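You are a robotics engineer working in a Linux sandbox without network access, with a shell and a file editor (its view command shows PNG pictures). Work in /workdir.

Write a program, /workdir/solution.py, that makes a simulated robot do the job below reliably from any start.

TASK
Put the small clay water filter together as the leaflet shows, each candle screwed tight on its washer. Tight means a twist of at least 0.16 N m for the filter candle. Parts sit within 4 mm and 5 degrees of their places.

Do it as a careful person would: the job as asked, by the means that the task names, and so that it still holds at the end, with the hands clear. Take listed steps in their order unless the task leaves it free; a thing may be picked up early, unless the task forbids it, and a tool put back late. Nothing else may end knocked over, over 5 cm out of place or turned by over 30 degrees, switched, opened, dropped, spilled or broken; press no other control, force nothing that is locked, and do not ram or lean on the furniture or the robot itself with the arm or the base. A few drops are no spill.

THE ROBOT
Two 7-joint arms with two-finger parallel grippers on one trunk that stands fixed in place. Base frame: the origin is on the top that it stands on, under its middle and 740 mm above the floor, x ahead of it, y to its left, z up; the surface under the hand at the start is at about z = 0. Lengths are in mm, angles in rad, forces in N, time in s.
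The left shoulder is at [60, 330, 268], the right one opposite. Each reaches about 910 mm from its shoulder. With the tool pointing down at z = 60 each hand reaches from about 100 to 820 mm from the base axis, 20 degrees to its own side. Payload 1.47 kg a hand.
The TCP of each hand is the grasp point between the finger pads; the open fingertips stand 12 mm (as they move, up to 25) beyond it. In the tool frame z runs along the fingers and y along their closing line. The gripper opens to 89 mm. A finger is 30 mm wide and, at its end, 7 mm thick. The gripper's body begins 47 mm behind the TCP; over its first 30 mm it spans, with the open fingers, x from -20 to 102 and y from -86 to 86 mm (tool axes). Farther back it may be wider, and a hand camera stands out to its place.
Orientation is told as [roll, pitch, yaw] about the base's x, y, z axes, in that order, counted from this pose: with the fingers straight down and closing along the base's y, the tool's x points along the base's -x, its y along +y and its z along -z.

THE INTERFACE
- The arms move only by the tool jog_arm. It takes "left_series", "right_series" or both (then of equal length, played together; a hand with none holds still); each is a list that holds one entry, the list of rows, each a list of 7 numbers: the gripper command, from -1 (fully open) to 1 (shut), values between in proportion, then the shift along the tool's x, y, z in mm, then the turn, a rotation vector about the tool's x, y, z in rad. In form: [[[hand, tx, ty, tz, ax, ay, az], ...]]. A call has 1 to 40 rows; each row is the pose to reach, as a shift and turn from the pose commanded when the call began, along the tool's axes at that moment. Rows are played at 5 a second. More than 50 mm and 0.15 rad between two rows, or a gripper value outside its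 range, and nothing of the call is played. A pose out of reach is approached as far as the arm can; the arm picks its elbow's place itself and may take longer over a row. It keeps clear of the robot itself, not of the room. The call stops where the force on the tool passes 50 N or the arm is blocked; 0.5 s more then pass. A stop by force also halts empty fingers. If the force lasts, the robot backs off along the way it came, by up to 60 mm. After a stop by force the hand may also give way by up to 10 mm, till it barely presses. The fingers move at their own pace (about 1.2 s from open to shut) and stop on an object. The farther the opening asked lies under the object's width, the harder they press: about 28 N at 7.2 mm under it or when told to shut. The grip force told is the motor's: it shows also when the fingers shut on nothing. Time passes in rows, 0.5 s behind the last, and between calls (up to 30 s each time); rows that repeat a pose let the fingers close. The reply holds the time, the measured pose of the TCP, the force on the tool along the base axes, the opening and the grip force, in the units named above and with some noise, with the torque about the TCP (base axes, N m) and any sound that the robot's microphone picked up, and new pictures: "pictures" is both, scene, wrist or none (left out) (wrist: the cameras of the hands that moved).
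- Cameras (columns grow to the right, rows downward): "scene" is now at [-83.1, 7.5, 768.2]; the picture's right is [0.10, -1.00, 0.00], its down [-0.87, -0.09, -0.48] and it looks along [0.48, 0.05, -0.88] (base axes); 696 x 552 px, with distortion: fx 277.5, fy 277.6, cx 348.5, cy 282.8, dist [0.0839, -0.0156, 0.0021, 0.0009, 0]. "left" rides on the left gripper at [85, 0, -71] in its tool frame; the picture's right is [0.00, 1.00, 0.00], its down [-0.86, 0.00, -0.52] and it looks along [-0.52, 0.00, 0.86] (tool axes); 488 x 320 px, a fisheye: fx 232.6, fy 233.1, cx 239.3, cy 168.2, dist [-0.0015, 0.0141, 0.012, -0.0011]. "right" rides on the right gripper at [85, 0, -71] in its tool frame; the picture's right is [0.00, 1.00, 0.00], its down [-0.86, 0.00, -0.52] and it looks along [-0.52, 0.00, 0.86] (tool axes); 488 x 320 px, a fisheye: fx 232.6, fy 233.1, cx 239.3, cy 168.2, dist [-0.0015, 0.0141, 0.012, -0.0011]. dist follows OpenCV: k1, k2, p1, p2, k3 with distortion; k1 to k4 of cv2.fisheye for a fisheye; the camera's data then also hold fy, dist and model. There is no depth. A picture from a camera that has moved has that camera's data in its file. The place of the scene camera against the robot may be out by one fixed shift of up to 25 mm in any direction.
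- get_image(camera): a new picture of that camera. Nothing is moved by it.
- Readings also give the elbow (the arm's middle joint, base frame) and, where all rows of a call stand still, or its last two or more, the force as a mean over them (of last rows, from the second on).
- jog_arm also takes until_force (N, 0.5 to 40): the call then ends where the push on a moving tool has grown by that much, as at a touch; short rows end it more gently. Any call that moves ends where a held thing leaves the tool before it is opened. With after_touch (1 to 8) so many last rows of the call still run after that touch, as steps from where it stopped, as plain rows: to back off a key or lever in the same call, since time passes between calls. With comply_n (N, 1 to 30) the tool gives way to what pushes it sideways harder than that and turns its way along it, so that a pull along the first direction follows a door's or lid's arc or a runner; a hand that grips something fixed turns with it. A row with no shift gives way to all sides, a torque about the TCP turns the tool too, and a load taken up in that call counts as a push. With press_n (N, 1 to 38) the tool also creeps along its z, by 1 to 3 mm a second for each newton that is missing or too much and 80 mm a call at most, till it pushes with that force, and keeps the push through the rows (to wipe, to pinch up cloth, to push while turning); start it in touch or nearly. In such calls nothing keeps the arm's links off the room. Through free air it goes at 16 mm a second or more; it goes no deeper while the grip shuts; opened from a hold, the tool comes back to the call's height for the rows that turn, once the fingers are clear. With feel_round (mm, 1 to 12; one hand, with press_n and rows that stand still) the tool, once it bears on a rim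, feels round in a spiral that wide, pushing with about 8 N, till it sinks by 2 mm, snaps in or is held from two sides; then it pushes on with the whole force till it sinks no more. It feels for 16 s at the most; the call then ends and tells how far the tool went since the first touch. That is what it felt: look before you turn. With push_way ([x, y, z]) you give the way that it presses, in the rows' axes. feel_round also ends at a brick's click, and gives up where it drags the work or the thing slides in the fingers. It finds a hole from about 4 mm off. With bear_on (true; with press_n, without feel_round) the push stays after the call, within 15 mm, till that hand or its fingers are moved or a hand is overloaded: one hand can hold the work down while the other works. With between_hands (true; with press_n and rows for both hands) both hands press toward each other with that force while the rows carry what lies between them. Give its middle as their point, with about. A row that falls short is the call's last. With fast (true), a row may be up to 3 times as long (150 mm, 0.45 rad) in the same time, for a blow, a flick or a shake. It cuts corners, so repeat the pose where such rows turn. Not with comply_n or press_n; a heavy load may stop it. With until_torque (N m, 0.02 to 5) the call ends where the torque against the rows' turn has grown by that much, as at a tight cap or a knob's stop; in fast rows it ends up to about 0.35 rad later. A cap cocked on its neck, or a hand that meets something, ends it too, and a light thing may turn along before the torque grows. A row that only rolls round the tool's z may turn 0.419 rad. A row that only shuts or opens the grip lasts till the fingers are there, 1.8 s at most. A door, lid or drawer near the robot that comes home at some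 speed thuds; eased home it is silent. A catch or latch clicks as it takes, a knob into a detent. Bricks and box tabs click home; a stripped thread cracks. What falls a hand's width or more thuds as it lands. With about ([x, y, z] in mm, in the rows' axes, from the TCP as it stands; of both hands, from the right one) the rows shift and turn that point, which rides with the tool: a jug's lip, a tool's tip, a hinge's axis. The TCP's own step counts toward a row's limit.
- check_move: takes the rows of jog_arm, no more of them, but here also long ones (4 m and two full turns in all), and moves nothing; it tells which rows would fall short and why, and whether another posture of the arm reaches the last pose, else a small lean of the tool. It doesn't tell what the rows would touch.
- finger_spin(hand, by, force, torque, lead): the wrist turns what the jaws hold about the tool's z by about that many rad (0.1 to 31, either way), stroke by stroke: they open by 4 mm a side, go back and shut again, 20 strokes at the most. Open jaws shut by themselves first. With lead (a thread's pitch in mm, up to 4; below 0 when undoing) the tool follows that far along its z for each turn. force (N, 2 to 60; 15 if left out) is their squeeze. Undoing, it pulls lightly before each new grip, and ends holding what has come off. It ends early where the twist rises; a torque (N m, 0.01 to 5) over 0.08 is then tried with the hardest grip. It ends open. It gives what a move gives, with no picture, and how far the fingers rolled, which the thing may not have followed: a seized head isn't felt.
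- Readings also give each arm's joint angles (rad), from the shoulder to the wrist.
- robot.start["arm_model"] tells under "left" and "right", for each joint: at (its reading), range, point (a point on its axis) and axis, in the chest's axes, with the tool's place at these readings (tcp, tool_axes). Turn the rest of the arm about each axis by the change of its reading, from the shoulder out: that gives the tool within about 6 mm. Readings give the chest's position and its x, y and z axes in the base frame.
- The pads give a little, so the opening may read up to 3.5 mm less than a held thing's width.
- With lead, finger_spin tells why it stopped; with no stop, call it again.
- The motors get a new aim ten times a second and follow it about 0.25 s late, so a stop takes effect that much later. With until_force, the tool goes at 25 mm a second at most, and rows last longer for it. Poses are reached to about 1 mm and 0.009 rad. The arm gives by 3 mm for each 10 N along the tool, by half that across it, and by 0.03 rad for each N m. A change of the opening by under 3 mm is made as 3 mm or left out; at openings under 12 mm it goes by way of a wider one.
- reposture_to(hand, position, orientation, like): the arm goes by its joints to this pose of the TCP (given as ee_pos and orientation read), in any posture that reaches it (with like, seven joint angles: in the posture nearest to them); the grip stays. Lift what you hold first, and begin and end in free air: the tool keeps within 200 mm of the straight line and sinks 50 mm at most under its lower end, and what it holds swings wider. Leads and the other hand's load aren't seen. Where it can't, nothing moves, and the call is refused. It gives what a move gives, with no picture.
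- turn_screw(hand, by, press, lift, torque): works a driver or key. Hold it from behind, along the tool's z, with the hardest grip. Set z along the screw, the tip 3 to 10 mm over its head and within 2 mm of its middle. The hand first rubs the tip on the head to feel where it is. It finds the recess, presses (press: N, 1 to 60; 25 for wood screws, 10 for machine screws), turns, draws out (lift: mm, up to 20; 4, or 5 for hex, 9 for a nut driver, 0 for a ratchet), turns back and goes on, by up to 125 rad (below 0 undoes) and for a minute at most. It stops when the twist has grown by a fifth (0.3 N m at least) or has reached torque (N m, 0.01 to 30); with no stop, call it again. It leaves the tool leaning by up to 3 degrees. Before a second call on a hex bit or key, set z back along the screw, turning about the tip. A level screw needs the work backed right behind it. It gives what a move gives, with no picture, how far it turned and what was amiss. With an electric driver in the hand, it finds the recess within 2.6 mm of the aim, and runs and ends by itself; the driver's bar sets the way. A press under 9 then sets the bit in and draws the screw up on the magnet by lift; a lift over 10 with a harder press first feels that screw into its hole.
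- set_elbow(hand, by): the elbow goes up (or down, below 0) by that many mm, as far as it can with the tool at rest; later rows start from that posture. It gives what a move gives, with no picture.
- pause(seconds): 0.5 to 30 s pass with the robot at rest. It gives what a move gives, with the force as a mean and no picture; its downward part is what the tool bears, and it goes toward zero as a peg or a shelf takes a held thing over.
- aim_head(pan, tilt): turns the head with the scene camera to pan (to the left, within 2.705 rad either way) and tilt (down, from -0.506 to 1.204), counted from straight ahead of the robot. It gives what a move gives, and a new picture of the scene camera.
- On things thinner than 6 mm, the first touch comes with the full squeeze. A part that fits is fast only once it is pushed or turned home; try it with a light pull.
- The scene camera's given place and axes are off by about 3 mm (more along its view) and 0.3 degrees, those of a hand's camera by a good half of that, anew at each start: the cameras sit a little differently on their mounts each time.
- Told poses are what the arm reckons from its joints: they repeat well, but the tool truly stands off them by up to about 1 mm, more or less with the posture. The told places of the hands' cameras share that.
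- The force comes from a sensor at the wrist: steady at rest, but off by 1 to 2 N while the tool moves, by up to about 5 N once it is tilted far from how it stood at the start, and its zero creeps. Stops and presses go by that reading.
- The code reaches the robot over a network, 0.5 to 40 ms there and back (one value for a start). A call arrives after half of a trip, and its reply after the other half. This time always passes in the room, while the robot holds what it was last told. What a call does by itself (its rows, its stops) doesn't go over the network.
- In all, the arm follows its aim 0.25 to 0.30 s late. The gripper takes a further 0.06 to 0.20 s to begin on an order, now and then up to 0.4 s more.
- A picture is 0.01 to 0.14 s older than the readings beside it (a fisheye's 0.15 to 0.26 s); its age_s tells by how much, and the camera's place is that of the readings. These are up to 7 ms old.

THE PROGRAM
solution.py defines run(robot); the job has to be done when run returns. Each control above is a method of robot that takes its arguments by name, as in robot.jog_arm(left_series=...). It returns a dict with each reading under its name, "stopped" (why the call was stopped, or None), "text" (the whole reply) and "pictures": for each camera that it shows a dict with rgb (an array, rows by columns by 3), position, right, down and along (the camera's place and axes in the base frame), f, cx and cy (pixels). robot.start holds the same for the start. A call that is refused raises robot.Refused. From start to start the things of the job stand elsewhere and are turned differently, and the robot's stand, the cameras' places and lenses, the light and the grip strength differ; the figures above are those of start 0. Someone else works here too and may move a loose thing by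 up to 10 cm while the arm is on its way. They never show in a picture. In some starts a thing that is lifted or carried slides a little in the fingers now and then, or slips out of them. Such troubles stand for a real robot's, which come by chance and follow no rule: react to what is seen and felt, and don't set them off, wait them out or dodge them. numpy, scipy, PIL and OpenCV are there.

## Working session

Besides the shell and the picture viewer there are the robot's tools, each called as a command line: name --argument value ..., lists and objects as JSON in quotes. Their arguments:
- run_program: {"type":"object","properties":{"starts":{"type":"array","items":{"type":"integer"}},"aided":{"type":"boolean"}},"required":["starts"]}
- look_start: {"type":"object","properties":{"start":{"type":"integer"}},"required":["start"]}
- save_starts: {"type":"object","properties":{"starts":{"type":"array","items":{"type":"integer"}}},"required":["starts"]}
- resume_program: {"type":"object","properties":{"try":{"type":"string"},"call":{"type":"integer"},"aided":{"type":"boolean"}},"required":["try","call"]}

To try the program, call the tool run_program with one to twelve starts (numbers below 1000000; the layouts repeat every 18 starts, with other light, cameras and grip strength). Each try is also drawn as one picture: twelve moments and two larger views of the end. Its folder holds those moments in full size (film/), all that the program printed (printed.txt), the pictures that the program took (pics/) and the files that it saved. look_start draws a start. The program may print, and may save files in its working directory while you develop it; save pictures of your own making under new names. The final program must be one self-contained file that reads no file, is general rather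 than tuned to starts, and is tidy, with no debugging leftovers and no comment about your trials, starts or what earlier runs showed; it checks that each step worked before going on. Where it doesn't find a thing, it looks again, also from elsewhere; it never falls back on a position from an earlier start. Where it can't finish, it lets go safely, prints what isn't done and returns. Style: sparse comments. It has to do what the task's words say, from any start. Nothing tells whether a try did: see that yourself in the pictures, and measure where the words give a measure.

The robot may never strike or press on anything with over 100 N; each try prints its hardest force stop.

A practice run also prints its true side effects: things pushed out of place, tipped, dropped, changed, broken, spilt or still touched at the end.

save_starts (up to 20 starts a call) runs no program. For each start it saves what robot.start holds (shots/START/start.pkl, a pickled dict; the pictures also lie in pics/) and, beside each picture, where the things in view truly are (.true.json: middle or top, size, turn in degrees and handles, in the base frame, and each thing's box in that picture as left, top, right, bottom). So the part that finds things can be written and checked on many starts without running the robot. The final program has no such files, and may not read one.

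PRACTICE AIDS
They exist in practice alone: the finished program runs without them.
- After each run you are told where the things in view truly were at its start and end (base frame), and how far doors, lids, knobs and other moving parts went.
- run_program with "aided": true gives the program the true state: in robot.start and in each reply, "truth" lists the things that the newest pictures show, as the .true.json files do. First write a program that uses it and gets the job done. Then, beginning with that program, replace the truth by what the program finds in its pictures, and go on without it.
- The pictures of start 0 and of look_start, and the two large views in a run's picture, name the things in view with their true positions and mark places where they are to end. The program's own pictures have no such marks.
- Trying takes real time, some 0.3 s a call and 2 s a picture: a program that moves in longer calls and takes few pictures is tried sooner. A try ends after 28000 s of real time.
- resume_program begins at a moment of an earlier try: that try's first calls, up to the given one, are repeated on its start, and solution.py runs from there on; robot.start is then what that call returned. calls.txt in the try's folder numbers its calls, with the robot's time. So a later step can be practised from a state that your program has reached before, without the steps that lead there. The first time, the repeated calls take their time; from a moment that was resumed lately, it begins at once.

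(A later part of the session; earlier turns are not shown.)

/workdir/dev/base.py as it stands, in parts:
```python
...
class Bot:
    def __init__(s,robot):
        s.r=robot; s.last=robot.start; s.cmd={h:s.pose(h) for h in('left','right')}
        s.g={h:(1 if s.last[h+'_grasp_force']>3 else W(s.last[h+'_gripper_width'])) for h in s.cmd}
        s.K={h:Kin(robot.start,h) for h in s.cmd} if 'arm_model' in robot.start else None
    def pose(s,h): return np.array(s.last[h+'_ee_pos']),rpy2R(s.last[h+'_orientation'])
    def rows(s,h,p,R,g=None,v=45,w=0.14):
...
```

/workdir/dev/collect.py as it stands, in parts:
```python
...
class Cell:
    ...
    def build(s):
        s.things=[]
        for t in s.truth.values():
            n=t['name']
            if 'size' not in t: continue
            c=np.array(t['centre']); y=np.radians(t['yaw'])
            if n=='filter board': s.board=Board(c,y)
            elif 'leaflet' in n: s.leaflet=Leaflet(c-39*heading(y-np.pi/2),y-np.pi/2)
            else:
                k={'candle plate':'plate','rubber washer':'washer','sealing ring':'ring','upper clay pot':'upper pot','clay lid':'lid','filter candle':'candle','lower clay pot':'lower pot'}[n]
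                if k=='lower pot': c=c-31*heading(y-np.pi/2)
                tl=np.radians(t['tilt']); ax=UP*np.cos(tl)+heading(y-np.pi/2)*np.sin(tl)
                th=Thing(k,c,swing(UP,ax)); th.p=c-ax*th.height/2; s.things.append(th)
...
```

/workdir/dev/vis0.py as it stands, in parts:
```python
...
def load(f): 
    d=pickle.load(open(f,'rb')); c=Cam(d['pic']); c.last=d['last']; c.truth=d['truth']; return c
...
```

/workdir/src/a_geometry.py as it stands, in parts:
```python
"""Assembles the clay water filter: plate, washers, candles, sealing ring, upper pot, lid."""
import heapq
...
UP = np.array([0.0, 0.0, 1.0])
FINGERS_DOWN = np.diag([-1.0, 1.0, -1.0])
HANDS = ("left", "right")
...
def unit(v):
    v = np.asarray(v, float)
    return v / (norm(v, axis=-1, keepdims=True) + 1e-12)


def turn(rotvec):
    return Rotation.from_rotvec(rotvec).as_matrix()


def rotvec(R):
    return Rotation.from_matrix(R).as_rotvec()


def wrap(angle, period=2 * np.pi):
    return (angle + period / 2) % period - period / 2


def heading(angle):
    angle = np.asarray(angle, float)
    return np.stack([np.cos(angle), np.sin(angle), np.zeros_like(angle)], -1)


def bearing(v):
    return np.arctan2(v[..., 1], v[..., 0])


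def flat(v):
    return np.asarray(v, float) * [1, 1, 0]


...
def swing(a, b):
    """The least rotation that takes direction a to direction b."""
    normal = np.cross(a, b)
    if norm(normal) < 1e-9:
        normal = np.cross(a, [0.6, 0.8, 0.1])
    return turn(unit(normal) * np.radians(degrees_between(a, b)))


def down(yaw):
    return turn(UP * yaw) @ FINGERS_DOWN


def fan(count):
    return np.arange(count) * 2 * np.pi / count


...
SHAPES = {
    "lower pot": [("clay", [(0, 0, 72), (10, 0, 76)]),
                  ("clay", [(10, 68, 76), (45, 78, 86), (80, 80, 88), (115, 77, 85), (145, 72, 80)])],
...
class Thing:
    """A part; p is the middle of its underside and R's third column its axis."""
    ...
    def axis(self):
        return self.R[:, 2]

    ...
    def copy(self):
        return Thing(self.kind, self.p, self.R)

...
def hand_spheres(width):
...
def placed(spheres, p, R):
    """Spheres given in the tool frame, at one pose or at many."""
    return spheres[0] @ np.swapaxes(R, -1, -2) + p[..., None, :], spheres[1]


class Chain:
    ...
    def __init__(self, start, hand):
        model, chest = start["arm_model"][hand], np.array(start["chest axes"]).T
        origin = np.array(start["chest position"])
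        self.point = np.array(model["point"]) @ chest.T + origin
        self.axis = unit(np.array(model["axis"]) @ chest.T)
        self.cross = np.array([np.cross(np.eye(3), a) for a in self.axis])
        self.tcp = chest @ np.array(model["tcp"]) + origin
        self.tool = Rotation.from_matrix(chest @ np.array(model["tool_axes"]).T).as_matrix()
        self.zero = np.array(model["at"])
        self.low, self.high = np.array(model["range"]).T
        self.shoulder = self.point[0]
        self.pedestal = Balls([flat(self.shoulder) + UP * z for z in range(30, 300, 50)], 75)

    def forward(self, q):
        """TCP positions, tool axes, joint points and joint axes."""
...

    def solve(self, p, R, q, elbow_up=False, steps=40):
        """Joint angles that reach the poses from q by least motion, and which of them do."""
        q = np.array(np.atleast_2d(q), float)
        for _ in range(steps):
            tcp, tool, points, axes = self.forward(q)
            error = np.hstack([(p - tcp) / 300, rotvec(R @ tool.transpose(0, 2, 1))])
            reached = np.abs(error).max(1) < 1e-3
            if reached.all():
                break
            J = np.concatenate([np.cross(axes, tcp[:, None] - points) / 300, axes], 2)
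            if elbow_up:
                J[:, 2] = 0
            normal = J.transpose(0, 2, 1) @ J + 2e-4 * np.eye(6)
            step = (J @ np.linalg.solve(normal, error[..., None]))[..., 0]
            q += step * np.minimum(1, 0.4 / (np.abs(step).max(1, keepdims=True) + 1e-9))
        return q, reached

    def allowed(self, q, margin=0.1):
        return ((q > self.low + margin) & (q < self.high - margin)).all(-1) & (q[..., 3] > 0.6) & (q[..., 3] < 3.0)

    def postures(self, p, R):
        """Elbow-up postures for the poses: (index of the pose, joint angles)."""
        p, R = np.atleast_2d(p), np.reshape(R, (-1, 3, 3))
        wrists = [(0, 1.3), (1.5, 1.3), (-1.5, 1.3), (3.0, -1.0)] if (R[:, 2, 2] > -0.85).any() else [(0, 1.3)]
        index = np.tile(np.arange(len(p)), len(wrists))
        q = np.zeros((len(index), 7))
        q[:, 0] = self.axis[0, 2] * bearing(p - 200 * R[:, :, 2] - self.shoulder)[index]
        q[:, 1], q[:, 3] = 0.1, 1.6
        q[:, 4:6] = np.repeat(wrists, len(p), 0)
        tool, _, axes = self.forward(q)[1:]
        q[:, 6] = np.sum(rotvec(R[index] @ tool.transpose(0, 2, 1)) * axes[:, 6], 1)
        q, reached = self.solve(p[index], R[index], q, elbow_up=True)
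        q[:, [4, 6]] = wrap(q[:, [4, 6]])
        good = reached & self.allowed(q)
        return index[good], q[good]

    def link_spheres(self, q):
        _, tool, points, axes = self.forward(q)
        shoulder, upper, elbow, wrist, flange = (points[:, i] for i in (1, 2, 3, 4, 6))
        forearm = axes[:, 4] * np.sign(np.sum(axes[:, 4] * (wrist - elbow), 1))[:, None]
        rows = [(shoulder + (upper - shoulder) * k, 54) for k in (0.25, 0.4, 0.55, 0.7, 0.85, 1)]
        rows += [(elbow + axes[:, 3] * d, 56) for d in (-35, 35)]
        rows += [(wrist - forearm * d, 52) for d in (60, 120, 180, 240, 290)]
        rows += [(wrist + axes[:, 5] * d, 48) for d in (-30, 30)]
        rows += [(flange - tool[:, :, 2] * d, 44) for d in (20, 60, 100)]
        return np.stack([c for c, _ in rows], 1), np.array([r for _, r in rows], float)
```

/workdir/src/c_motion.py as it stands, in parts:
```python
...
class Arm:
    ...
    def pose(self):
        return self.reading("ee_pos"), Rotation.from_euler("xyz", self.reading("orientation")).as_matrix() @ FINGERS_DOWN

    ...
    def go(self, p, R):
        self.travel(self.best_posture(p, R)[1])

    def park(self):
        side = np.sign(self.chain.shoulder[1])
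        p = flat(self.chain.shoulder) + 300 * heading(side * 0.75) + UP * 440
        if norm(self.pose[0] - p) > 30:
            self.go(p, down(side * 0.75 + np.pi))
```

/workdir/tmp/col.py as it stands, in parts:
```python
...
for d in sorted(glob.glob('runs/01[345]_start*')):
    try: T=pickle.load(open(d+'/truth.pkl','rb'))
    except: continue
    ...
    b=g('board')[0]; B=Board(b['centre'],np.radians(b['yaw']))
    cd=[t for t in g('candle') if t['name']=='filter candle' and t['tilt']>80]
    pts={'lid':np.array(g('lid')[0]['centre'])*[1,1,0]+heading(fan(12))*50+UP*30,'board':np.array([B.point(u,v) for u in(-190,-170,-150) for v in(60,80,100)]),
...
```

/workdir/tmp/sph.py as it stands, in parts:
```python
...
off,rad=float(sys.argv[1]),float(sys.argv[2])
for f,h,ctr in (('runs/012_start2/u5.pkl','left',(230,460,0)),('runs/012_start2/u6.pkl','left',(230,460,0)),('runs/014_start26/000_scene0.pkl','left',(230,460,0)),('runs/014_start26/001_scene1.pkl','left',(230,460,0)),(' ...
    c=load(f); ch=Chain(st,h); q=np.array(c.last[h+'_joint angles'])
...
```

View /workdir/tmp/v.png

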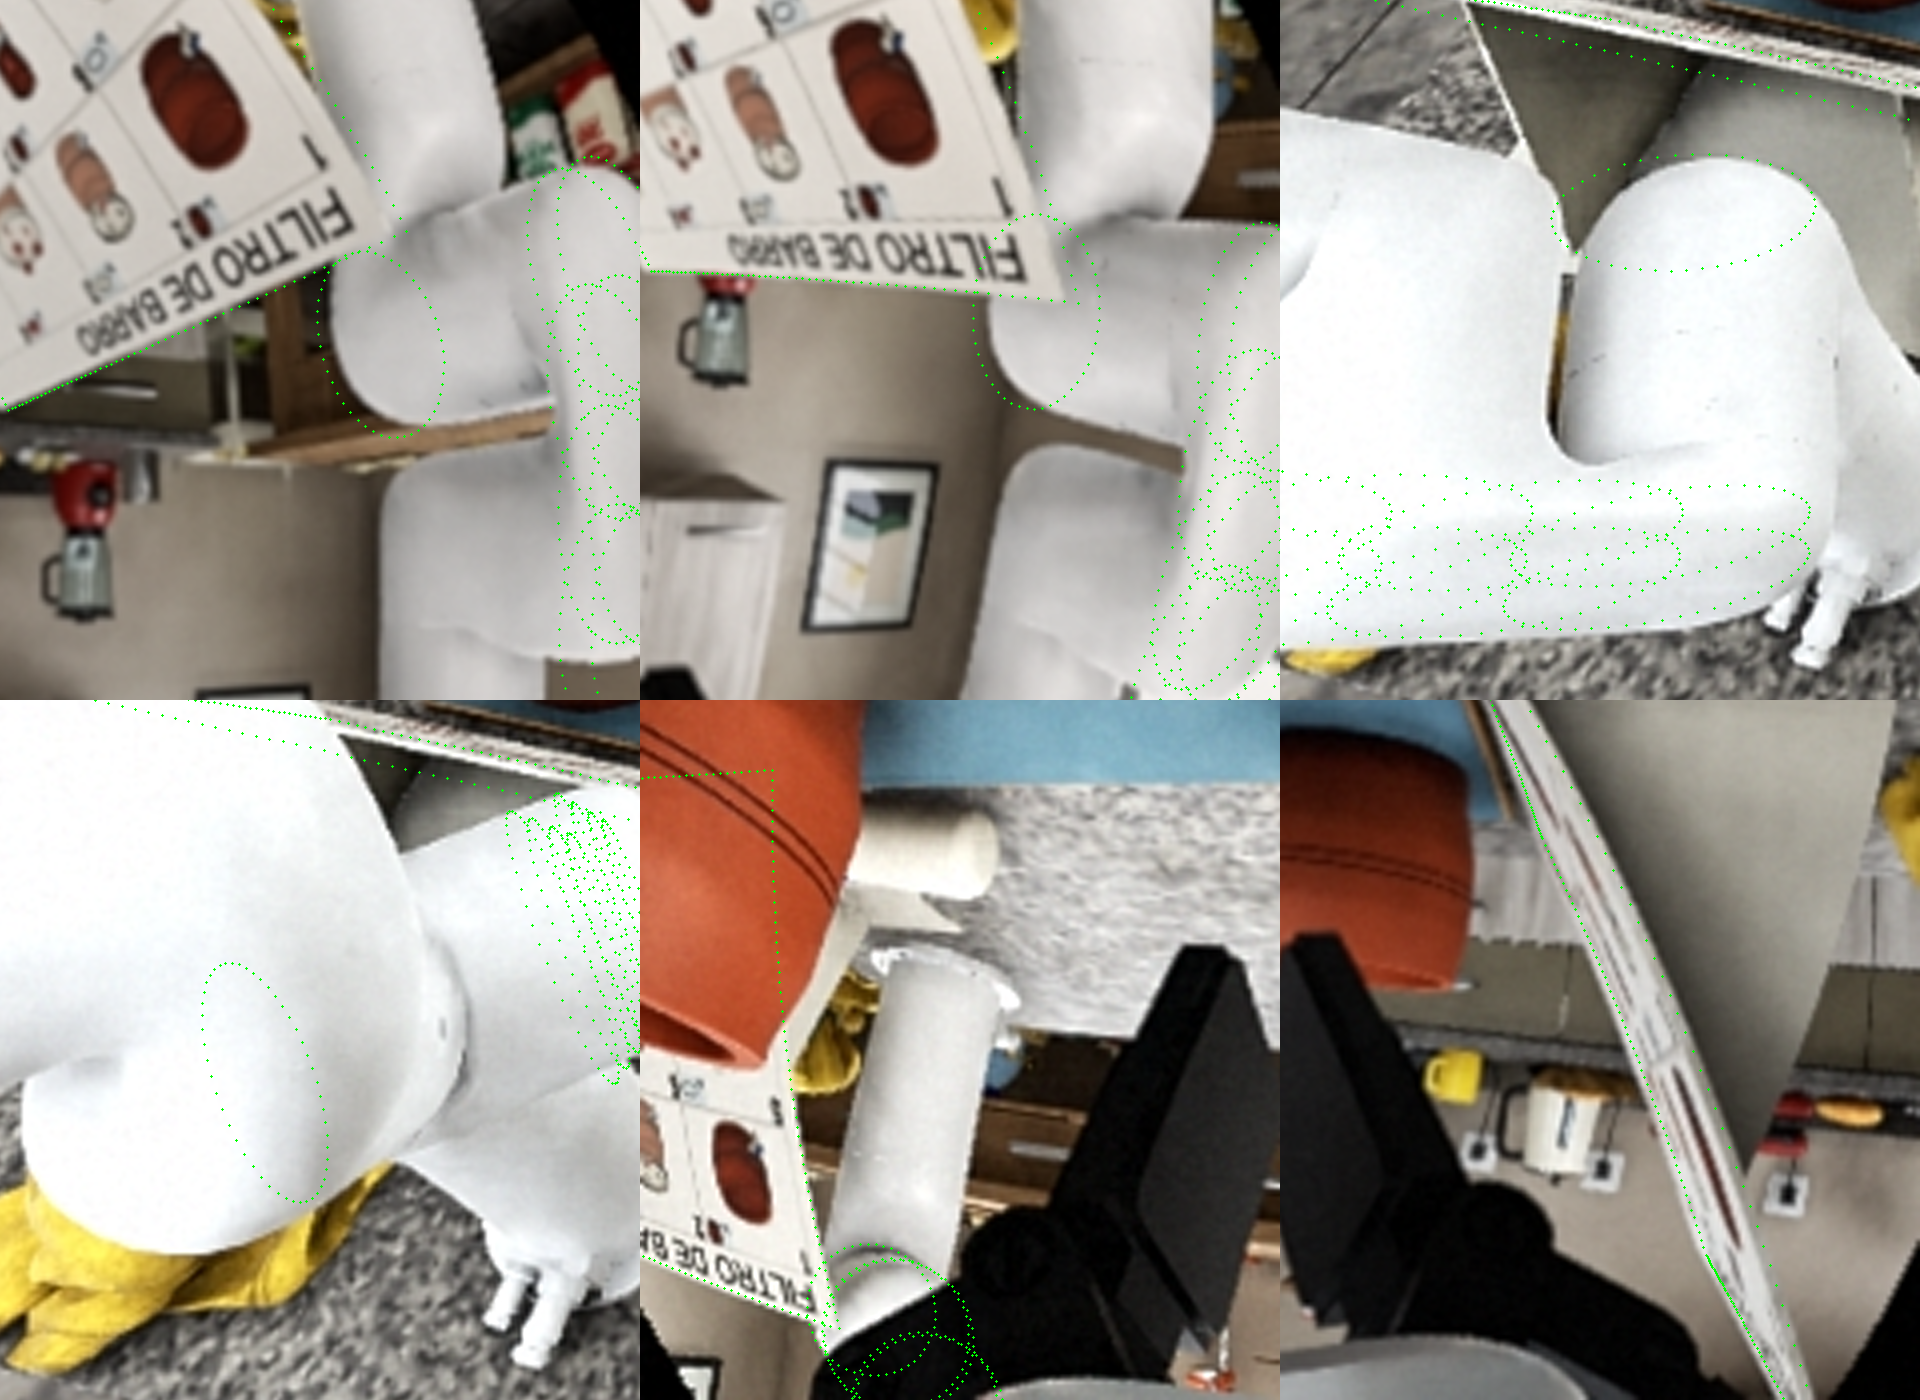

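```bash
cd /workdir/src; python3 - <<'E'
s=open('a_geometry.py').read()
a=s.index('    def postures(self'); b=s.index('    def link_spheres')
s=s[:a]+'''    def postures(self, p, R, swivels=(0.0,)):
        """Postures for the poses, with the third joint at each of the swivels: (index of the pose, joint angles)."""
        p, R = np.atleast_2d(p), np.reshape(R, (-1, 3, 3))
        wrists = [(0, 1.3), (1.5, 1.3), (-1.5, 1.3), (3.0, -1.0)] if (R[:, 2, 2] > -0.8).any() else [(0, 1.3)]
        seeds = [(-0.6 * swivel, 0.3, swivel, 1.6, *wrist, 0) for swivel in swivels for wrist in wrists]
        index, q = np.tile(np.arange(len(p)), len(seeds)), np.repeat(seeds, len(p), 0)
        q[:, 0] += self.axis[0, 2] * bearing(p - 200 * R[:, :, 2] - self.shoulder)[index]
        tool, _, axes = self.forward(q)[1:]
        q[:, 6] = np.sum(rotvec(R[index] @ tool.transpose(0, 2, 1)) * axes[:, 6], 1)
        q, reached = self.solve(p[index], R[index], q, fixed_swivel=True)
        q[:, [4, 6]] = wrap(q[:, [4, 6]])
        good = reached & self.allowed(q)
        return index[good], q[good]

'''+s[b:]
s=s.replace('elbow_up=False','fixed_swivel=False').replace('if elbow_up:','if fixed_swivel:')
s=s.replace('''        rows = [(shoulder + (upper - shoulder) * k, 54) for k in (0.25, 0.4, 0.55, 0.7, 0.85, 1)]
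''','''        housing = shoulder + axes[:, 1] * 78 * self.axis[0, 2]
        rows = [(housing + (upper - shoulder) * k, 42) for k in (0, 0.1, 0.2, 0.3, 0.45)]
        rows += [(shoulder + (upper - shoulder) * k, 44) for k in (0.25, 0.35, 0.45, 0.6, 0.8, 1)]
''')
open('a_geometry.py','w').write(s)
s=open('c_motion.py').read()
s=s.replace('''        p = flat(self.chain.shoulder) + 300 * heading(side * 0.75) + UP * 440
        if norm(self.pose[0] - p) > 30:
            self.go(p, down(side * 0.75 + np.pi))''','''        p = flat(self.chain.shoulder) + 240 * heading(side * 0.4) + UP * 440
        if norm(self.pose[0] - p) > 30:
            self.go(p, down(side * 0.4 + np.pi))''')
open('c_motion.py','w').write(s)
E
cat > b_vision.py <<'E'


# ---------------------------------------------------------------- vision

def ramp(x, low, high):
    return np.clip((x - low) / (high - low), 0, 1)


def sample(image, uv):
    points = np.ascontiguousarray(uv, np.float32).reshape(-1, 2)
    points = np.vstack([points, np.zeros((-len(points) % 1024 or 1024, 2), np.float32)]).reshape(-1, 1024, 2)
    values = cv2.remap(image, points, None, cv2.INTER_LINEAR, borderValue=0)
    return values.ravel()[:uv.size // 2].reshape(uv.shape[:-1])


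class View:
    """A picture with its camera, its colour classes and the parts of it that the hand hides."""

    def __init__(self, picture, arm=None):
        self.arm, self.tool = arm, arm.pose if arm else None
        self.told = np.array(picture["position"], float), Rotation.from_matrix(
            np.array([picture["right"], picture["down"], picture["along"]], float).T).as_matrix()
        self.focal = np.array([picture["f"], picture.get("fy", picture["f"])])
        self.centre = np.array([picture["cx"], picture["cy"]])
        self.lens, self.fisheye = np.array(picture["dist"], float), picture.get("model") == "fisheye"
        self.rgb = rgb = self.balanced(np.asarray(picture["rgb"], np.float32))
        r, g, b = cv2.split(rgb)
        least, most = rgb.min(2), rgb.max(2)
        bright = np.clip(np.percentile(least, 97), 170, 250)
        red = ramp((r - g) / (r + 15), 0.25, 0.42)
        self.member = {
            "clay": red, "red": red, "blue": ramp((b - g) / (b + 25), 0.2, 0.3),
            "board": ramp((g - r) / (g + 15), 0.1, 0.18) * ramp((b - g) / (b + 25), 0.3, 0.22),
            "white": ramp(cv2.blur(least, (3, 3)) / bright, 0.6, 0.8) * ramp(least / (most + 1), 0.65, 0.8),
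            "black": ramp(most / bright, 0.4, 0.27) * (1 - red)}
        self.contrast = {"clay": r - g, "red": r - 2 * g + b, "blue": b - 1.3 * g + 0.3 * r, "white": least, "black": -most}
        self.open = np.zeros(r.shape, np.float32)
        self.open[2:-2, 2:-2] = 1
        if arm:
            self.hide_hand()

    @staticmethod
    def balanced(rgb):
        grey = rgb[(rgb.min(2) > 0.72 * rgb.max(2)) & (rgb.min(2) > 60) & (rgb.max(2) < 240)]
        if len(grey) < 2000:
            return rgb
        return rgb / np.median(grey / grey.mean(1, keepdims=True), 0)

    def hide_hand(self):
        rows, columns = np.indices(self.open.shape)
        self.open[np.hypot(columns - self.centre[0], rows - self.centre[1]) > 245] = 0
        eye = self.camera()[0]
        for centre, radius in zip(*placed(hand_spheres(self.arm.width), *self.tool)):
            if radius < 12:
                ring = centre + (radius + 1.5) * heading(fan(10)) @ swing(UP, unit(centre - eye)).T
                cv2.fillConvexPoly(self.open, self.project(ring).round().astype(np.int32), 0)
        self.open[-28:] = 0

    def camera(self, mount=None):
        """Place and axes, corrected by the error of the mount (a shift and a turn in the tool frame)."""
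        if not self.arm:
            return self.told
        mount, R = self.arm.mount if mount is None else mount, self.tool[1]
        return self.told[0] + R @ mount[:3], turn(R @ mount[3:]) @ self.told[1]

    def project(self, points, mount=None):
        eye, axes = self.camera(mount)
        local = (points - eye) @ axes
        k = self.lens
        if self.fisheye:
            off = np.hypot(local[..., 0], local[..., 1]) + 1e-9
            angle = np.arctan2(off, local[..., 2])
            bent = angle * np.polyval([*k[::-1], 1], np.minimum(angle, 1.3) ** 2)
            return local[..., :2] * (bent / off)[..., None] * self.focal + self.centre
        x, y = np.moveaxis(np.clip(local[..., :2] / np.maximum(local[..., 2:], 1), -1.6, 1.6), -1, 0)
        r2 = x * x + y * y
        gain = 1 + r2 * (k[0] + r2 * (k[1] + r2 * k[4]))
        return np.stack([x * gain + 2 * k[2] * x * y + k[3] * (r2 + 2 * x * x),
                         y * gain + k[2] * (r2 + 2 * y * y) + 2 * k[3] * x * y], -1) * self.focal + self.centre


def evidence(views, colour, points):
    """How much of the colour the views show at the points, and how many views see them."""
    total = count = 0
    for view in views:
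        uv = view.project(points)
        seen = sample(view.open, uv)
        if colour not in ("clay", "red"):
            seen = seen * (1 - 0.8 * sample(view.member["clay"], uv))
        total, count = total + seen * sample(view.member[colour], uv), count + seen
    return total / (count + 0.05), count


def in_sight(eye, points, occluders):
    ways, far = unit(eye - points), norm(eye - points, axis=-1)
    run, free = np.full(far.shape, 2.0), np.ones(far.shape, bool)
    for _ in range(18 if occluders else 0):
        gap = np.min([o.gap(points + ways * np.minimum(run, far)[..., None]) for o in occluders], 0)
        free &= gap > 0
        run += np.maximum(gap, 2.5)
    return free


def outline(thing, eye):
    """Points where the thing's sections end as seen from the eye: (colour, points, outward ways), in its own frame."""
    eye = (eye - thing.p) @ thing.R
    out, parts = heading(fan(int(20 + 1.2 * thing.radius))), []
    for colour, rows in thing.sections:
        corners = np.vstack([rows[:, [2, 0]], rows[::-1][:, [1, 0]]])
        sides = np.roll(corners, -1, 0) - corners
        normals = unit(sides[:, ::-1] * [1, -1])
        points, ways = [], []
        for (r, h), side, normal, before in zip(corners, sides, normals, np.roll(normals, 1, 0)):
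            if r == 0:
                continue
            ring = out * r + UP * h
            a, b = (out * n[0] + UP * n[1] for n in (before, normal))
            face_a, face_b = (np.sum(n * (eye - ring), 1) for n in (a, b))
            edge = face_a * face_b < 0
            if before[0] * normal[1] > before[1] * normal[0]:
                points.append(ring[edge])
                ways.append(unit(a * np.abs(face_b)[:, None] + b * np.abs(face_a)[:, None])[edge])
            grazing = (r * normal[0] + (h - eye[2]) * normal[1]) / (np.hypot(*eye[:2]) * normal[0] + 1e-9)
            if normal[0] > 0.1 and abs(grazing) < 1:
                k = np.arange(2, norm(side), 4)[:, None] / norm(side)
                for radial in heading(bearing(eye) + np.array([-1, 1]) * np.arccos(grazing)):
                    points.append(radial * (r + k * side[0]) + UP * (h + k * side[1]))
                    ways.append(np.tile(radial * normal[0] + UP * normal[1], (len(k), 1)))
        parts.append((colour, np.vstack(points), np.vstack(ways)))
    return parts


def edges(thing, view, reach, occluders):
    """The thing's outline points that should show in the view, with the colour edge nearest to each."""
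    eye, found = view.camera()[0], []
    steps = np.arange(-reach, reach + 0.1, 0.5)
    for colour, local, ways in outline(thing, eye):
        points, ways = local @ thing.R.T + thing.p, ways @ thing.R.T
        uv = view.project(points)
        normals = unit(view.project(points + 0.3 * ways) - uv)

        def along(image, shift):
            return sample(image, uv[:, None] + normals[:, None] * (steps + shift)[:, None])

        inside, outside = along(view.member[colour], -2), along(view.member[colour], 2.5)
        drop = along(view.contrast[colour], -1) - along(view.contrast[colour], 1)
        fit = drop * ramp(inside - outside, 0.0, 0.4) * (1 - 0.4 * (steps / reach) ** 2)
        rows, best = np.arange(len(uv)), np.clip(fit.argmax(1), 1, len(steps) - 2)
        window = np.abs(steps - steps[best, None]) <= 1.01
        weight = np.maximum(drop - 0.5 * drop[rows, best, None], 0) * window + 1e-6 * window
        offset = (weight * steps).sum(1) / weight.sum(1)
        keep = (along(view.open, 0)[:, len(steps) // 2] > 0.99) & (along(view.open, 0)[rows, best] > 0.99)
        keep &= (outside.min(1) < 0.5) & in_sight(eye, points + ways * 1.5, [thing] + occluders)
        found.append(np.column_stack([local, uv + normals * offset[:, None], normals, ramp(fit[rows, best], 12, 40)])[keep])
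    return np.vstack(found)


def fit(thing, views, prior, occluders=(), reaches=(8, 4, 2.5, 2), marks=None, calibrate=False):
    """Moves the thing onto its edges in the views and returns the share of its outline that then lies on one.

    prior(thing) gives residuals for what is known of its pose; marks are (view, point on the thing, pixel).
    With calibrate, the mount error of the views' camera is fitted too."""
    occluders = [o for o in occluders if o is not thing]
    arm = views[0].arm
    for reach in reaches:
        matches = [edges(thing, view, reach, occluders) for view in views]
        weights = np.concatenate([m[:, 7] for m in matches])
        if weights.sum() < 8:
            return 0.0
        middle, R0, trial = thing.middle, thing.R, thing.copy()

        def misses(x):
            trial.R = R0 @ turn(x[3:6] / 100)
            trial.p = middle + x[:3] - trial.axis * thing.height / 2
            mount = x[7:] / [1, 1, 1, 100, 100, 100] if calibrate else None
            return mount, np.concatenate([
                np.sum((v.project(m[:, :3] @ trial.R.T + trial.p, mount) - m[:, 3:5]) * m[:, 5:7], 1) + x[6]
                for v, m in zip(views, matches)])

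        def residuals(x):
            mount, miss = misses(x)
            rest = [3 * (v.project(trial.p + trial.R @ point, mount) - uv) for v, point, uv in marks or []]
            if calibrate:
                rest.append(x[7:] / [2, 2, 2, 0.35, 0.35, 0.35])
            return np.concatenate([weights * miss / np.sqrt(np.sqrt(1 + (miss / (0.2 * reach)) ** 4 / 4) + 0.0),
                                   prior(trial), [x[5] / 100, x[6] / 0.15], *rest])

        start = np.r_[np.zeros(7), arm.mount * [1, 1, 1, 100, 100, 100] if calibrate else []]
        x = solve_robustly(misses, residuals, start, reach)
        mount, miss = misses(x)
        thing.p, thing.R = trial.p, trial.R
        if calibrate:
            arm.mount = mount
    return float(np.mean((np.abs(miss) < 1.0) & (weights > 0.3)))
E
```

```text
(no output)
```

```bash
cd /workdir/src; python3 - <<'E'
s=open('b_vision.py').read()
s=s[:s.index('def fit(thing')]+'''def descend(residuals, x, weights, scale):
    """Gauss-Newton; the first residuals have the weights and are outliers well beyond the scale."""
    for _ in range(5):
        r = residuals(x)
        w = np.ones(len(r))
        w[:len(weights)] = weights / (1 + (r[:len(weights)] / scale) ** 2)
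        J = np.stack([residuals(x + e) - r for e in np.eye(len(x)) * 1e-3], 1) * 1e3
        J = np.vstack([J * w[:, None], 0.03 * np.eye(len(x))])
        x = x - np.linalg.lstsq(J, np.r_[r * w, np.zeros(len(x))], rcond=None)[0]
    return x


def fit(thing, views, prior, occluders=(), reaches=(9, 5, 3, 2), marks=(), calibrate=False):
    """Moves the thing onto its edges in the views and returns the share of its outline that then lies on one.

    prior(thing) gives residuals for what is known of its pose; marks are (view, point of the thing, pixel).
    With calibrate, the mount error of the views' camera is fitted too."""
    occluders = [o for o in occluders if o is not thing and o.gap(thing.middle) < 260]
    arm, scale = views[0].arm, np.array([1, 1, 1, 100, 100, 100])
    for reach in reaches:
        matches = [edges(thing, view, reach, occluders) for view in views]
        weights = np.concatenate([m[:, 7] for m in matches])
        if weights.sum() < 8:
            return 0.0
        middle, axes = thing.middle, thing.R

        def residuals(x):
            thing.R = axes @ turn(x[3:6] / 100)
            thing.p = middle + x[:3] - thing.axis * thing.height / 2
            mount = x[7:] / scale if calibrate else None
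            rows = [np.sum((v.project(m[:, :3] @ thing.R.T + thing.p, mount) - m[:, 3:5]) * m[:, 5:7], 1) + x[6]
                    for v, m in zip(views, matches)]
            rows += [2 * (v.project(thing.p + thing.R @ point, mount) - uv) for v, point, uv in marks]
            rows += [prior(thing), [x[5] * (0.01 if marks else 1000), x[6] / 0.15]]
            return np.concatenate(rows + ([x[7:] / [2, 2, 1, 0.3, 0.3, 0.3]] if calibrate else []))

        x = descend(residuals, np.r_[np.zeros(7), arm.mount * scale if calibrate else []], weights, 0.3 + 0.35 * reach)
        misses = residuals(x)[:len(weights)]
        if calibrate:
            arm.mount = x[7:] / scale
    return float(np.mean((np.abs(misses) < 1.0) & (weights > 0.3)))


def near(expected, across, height, tilt):
    """A prior: the thing is at about the expected height and slope (mm, mm, degrees)."""
    middle, axis = expected.middle, expected.axis.copy()
    slope = np.radians(tilt if abs(axis[2]) < 0.7 else np.array([tilt, tilt, 1e3]))
    slope = np.array([10, 10, slope]) if abs(axis[2]) < 0.7 else slope
    return lambda t: np.r_[(t.middle - middle) / [across, across, height], (t.axis - axis) / slope]
'''
open('b_vision.py','w').write(s)
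E
sed -i '/^from scipy.optimize import least_squares/d' a_geometry.py
cd ..; cat > tmp/lib.py <<'E'
import sys,glob,pickle,time
exec(open('/workdir/src/a_geometry.py').read()+open('/workdir/src/b_vision.py').read())
np.set_printoptions(precision=2,suppress=True,linewidth=220)
class FArm:
    def __init__(s): s.mount=np.zeros(6)
def loadv(f,arms):
    d=pickle.load(open(f,'rb')); p=d['pic']; L=d['last']
    if p['model']!='fisheye': v=View(p)
    else:
        h=min(HANDS,key=lambda h:abs(norm(np.array(L[h+'_ee_pos'])-p['position'])-110.7))
        a=arms.setdefault(h,FArm()); a.pose=(np.array(L[h+'_ee_pos']),Rotation.from_euler('xyz',L[h+'_orientation']).as_matrix()@FINGERS_DOWN); a.width=L[h+'_gripper_width']; a.hand=h
        v=View(p,a)
    v.truth=d.get('truth'); v.name=f; v.last=L
    return v
KIND={'candle plate':'plate','rubber washer':'washer','sealing ring':'ring','upper clay pot':'upper pot','clay lid':'lid','filter candle':'candle','lower clay pot':'lower pot'}
def things_of(T):
    out=[]
    for t in T:
        k=KIND.get(t['name'])
        if not k: continue
        c=np.array(t['centre']); y=np.radians(t['yaw'])
        if k=='lower pot': c=c-31*heading(y-np.pi/2)
        tl=np.radians(t['tilt']); ax=UP*np.cos(tl)+heading(y-np.pi/2)*np.sin(tl)
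        th=Thing(k,c,swing(UP,ax)); th.p=c-ax*th.height/2
        if not any(o.kind==k and norm(o.p-th.p)<10 for o in out): out.append(th)
    return out
def draw(v,things,occ=(),sc=3,box=None,reach=3,gamma=1):
    im=cv2.resize((255*(np.clip(v.rgb,0,255)/255)**gamma).astype(np.uint8)[...,::-1],None,fx=sc,fy=sc,interpolation=cv2.INTER_CUBIC)
    im[cv2.resize(v.open,None,fx=sc,fy=sc)<.5]//=2
    for t in things:
        m=edges(t,v,reach,[o for o in occ if o is not t]); uv=v.project(m[:,:3]@t.R.T+t.p)
        for a,b,w in zip(uv,m[:,3:5],m[:,7]):
            cv2.circle(im,tuple(((a+.5)*sc-.5).round().astype(int).tolist()),1,(0,255,0) if w>.3 else (255,0,255),-1)
            if w>.3: im[int(np.clip((b[1]+.5)*sc,0,im.shape[0]-1)),int(np.clip((b[0]+.5)*sc,0,im.shape[1]-1))]=(0,255,255)
    if box:
        u=(v.project(things[0].middle)*sc).astype(int); x=int(np.clip(u[0]-box//2,0,im.shape[1]-box)); y=int(np.clip(u[1]-box//2,0,im.shape[0]-box)); im=im[y:y+box,x:x+box]
    return im
def sheet(ims,cols,f='/workdir/tmp/v.png'):
    h=max(i.shape[0] for i in ims); w=max(i.shape[1] for i in ims)
    W=np.zeros((h*((len(ims)+cols-1)//cols),w*cols,3),np.uint8)
    for k,i in enumerate(ims): W[k//cols*h:k//cols*h+i.shape[0],k%cols*w:k%cols*w+i.shape[1]]=i
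    cv2.imwrite(f,W)
E
cat > tmp/shape.py <<'E'
exec(open('/workdir/tmp/lib.py').read())
arms={}; D='runs/014_start26/'
TH=things_of(pickle.load(open(D+'truth.pkl','rb')))
ims=[]
for k in sys.argv[1:] :
    k=k.replace('_',' ')
    vs=[loadv(f,arms) for f in sorted(glob.glob(D+'*_'+k.replace(' ','_')+'.pkl')) if '014_upper' not in f]
    t=[x for x in TH if x.kind==k][-1]
    if k=='candle': t=min([x for x in TH if x.kind==k],key=lambda x:x.p[0])
    if k=='washer': t=max([x for x in TH if x.kind==k],key=lambda x:x.p[1])
    p0=t.p.copy(); t0=time.time()
    q=fit(t,vs,near(t,20,.1,.1),TH,calibrate=True,reaches=(6,4,3,3))
    print(k,'q',round(q,2),'dp',t.p-p0,'mount',vs[0].arm.mount*[1,1,1,57,57,57],round(time.time()-t0,1))
    G={}
    for v in vs:
        m=edges(t,v,5,[o for o in TH if o is not t]); m=m[m[:,7]>.5]; P=m[:,:3]@t.R.T+t.p; uv=v.project(P)
        miss=np.sum((m[:,3:5]-uv)*m[:,5:7],1); rad=unit(flat(m[:,:3]))@t.R.T
        jr=np.sum((v.project(P+rad*.1)-uv)*m[:,5:7],1)*10; jh=np.sum((v.project(P+t.axis*.1)-uv)*m[:,5:7],1)*10
        hs=np.concatenate([r[:,0] for _,r in t.sections])
        for x,a,b,c in zip(m[:,:3],miss,jr,jh):
            r=np.hypot(*x[:2]); key=(round(x[2]),round(r),'v') if np.abs(hs-x[2]).min()<1e-6 else (int(x[2]//12*12+6),0,'s')
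            G.setdefault(key,[]).append((a,b,c,r))
    for key in sorted(G):
        A=np.array(G[key])
        if len(A)<8: continue
        w=np.ones(len(A))
        for _ in range(8):
            x=np.linalg.lstsq(np.vstack([A[:,1:3]*w[:,None],[[.1,0],[0,.5 if key[2]=='v' else 100]]]),np.r_[A[:,0]*w,0,0],rcond=None)[0]; w=1/np.sqrt(1+((A[:,0]-A[:,1:3]@x)/.5)**2)
        print('  ',key,'n',len(A),'r',round(A[:,3].mean(),1),'dr,dh',x,'sd',round(np.median(abs(A[:,0]-A[:,1:3]@x)),2))
    ims+=[draw(v,[t],TH,3,630 if t.radius>50 else 630) for v in (vs[1],vs[-2],vs[-1])]
sheet(ims,3)
E
python3 tmp/shape.py upper_pot lower_pot lid
```

```text
upper pot q 0.57 dp [-1.46 -0.73 -0.16] mount [-3.37  0.5  -1.08 -0.01  0.45  0.15] 0.6
   (0, 69, 'v') n 13 r 69.0 dr,dh [2.84 0.03] sd 0.11
   (0, 77, 'v') n 14 r 77.0 dr,dh [0.29 0.08] sd 0.19
   (6, 0, 's') n 12 r 77.4 dr,dh [ 0.62 -0.  ] sd 0.3
   (30, 0, 's') n 17 r 81.4 dr,dh [ 0.26 -0.  ] sd 0.71
   (40, 84, 'v') n 35 r 84.0 dr,dh [-1.41 -0.17] sd 0.28
   (42, 0, 's') n 25 r 84.0 dr,dh [-0.71 -0.  ] sd 0.4
   (54, 0, 's') n 21 r 85.3 dr,dh [-0.64  0.  ] sd 0.41
   (62, 86, 'v') n 16 r 86.0 dr,dh [-1.54 -0.12] sd 0.27
   (66, 0, 's') n 32 r 85.8 dr,dh [-1.09 -0.  ] sd 0.42
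   (78, 0, 's') n 30 r 85.3 dr,dh [-0.7 -0. ] sd 0.39
   (88, 85, 'v') n 22 r 85.0 dr,dh [-0.59  0.03] sd 0.32
   (90, 0, 's') n 30 r 84.6 dr,dh [-0.26  0.  ] sd 0.39
   (102, 0, 's') n 25 r 82.7 dr,dh [-0.45  0.  ] sd 0.45
   (114, 0, 's') n 20 r 80.8 dr,dh [-0.64 -0.  ] sd 0.4
   (118, 72, 'v') n 65 r 72.0 dr,dh [ 0.31 -0.81] sd 0.07
   (118, 80, 'v') n 416 r 80.0 dr,dh [-0.46 -0.69] sd 0.23
lower pot q 0.55 dp [-1.27  0.12 -0.15] mount [ 1.92  1.39 -3.43  0.03 -0.35  0.19] 0.8
   (0, 72, 'v') n 42 r 72.0 dr,dh [-1.27 -0.01] sd 0.18
   (6, 0, 's') n 20 r 75.2 dr,dh [-1.42  0.  ] sd 0.42
   (10, 76, 'v') n 136 r 76.0 dr,dh [-2.23 -1.78] sd 0.77
   (18, 0, 's') n 27 r 78.8 dr,dh [-1.32 -0.  ] sd 0.58
   (30, 0, 's') n 33 r 82.0 dr,dh [-0.86 -0.  ] sd 0.4
   (42, 0, 's') n 32 r 85.2 dr,dh [0.01 0.  ] sd 0.55
   (45, 86, 'v') n 63 r 86.0 dr,dh [0.56 1.13] sd 0.35
   (54, 0, 's') n 33 r 86.6 dr,dh [ 1.32 -0.  ] sd 0.27
   (66, 0, 's') n 36 r 87.3 dr,dh [0.82 0.  ] sd 0.26
   (78, 0, 's') n 36 r 87.8 dr,dh [0.4 0. ] sd 0.22
   (80, 88, 'v') n 27 r 88.0 dr,dh [0.31 0.07] sd 0.24
   (90, 0, 's') n 33 r 87.1 dr,dh [ 1.06 -0.  ] sd 0.28
   (102, 0, 's') n 33 r 86.1 dr,dh [ 1.81 -0.  ] sd 0.26
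   (114, 0, 's') n 31 r 85.1 dr,dh [ 1.87 -0.  ] sd 0.3
   (115, 85, 'v') n 10 r 85.0 dr,dh [1.67 0.01] sd 0.41
   (126, 0, 's') n 25 r 83.4 dr,dh [0.55 0.  ] sd 0.5
   (138, 0, 's') n 27 r 81.4 dr,dh [-0.73 -0.  ] sd 0.39
   (145, 72, 'v') n 20 r 72.0 dr,dh [0.42 3.75] sd 0.56
   (145, 80, 'v') n 498 r 80.0 dr,dh [-0.09 -0.51] sd 0.32
   (150, 0, 's') n 9 r 80.1 dr,dh [-0.36  0.  ] sd 0.34
lid q 0.96 dp [-1.51 -1.46 -0.16] mount [ 2.49  0.32 -2.84 -0.04 -0.36  0.08] 0.5
   (8, 84, 'v') n 127 r 84.0 dr,dh [-0.07  1.74] sd 0.31
   (14, 84, 'v') n 353 r 84.0 dr,dh [-0.42 -1.29] sd 0.23
```

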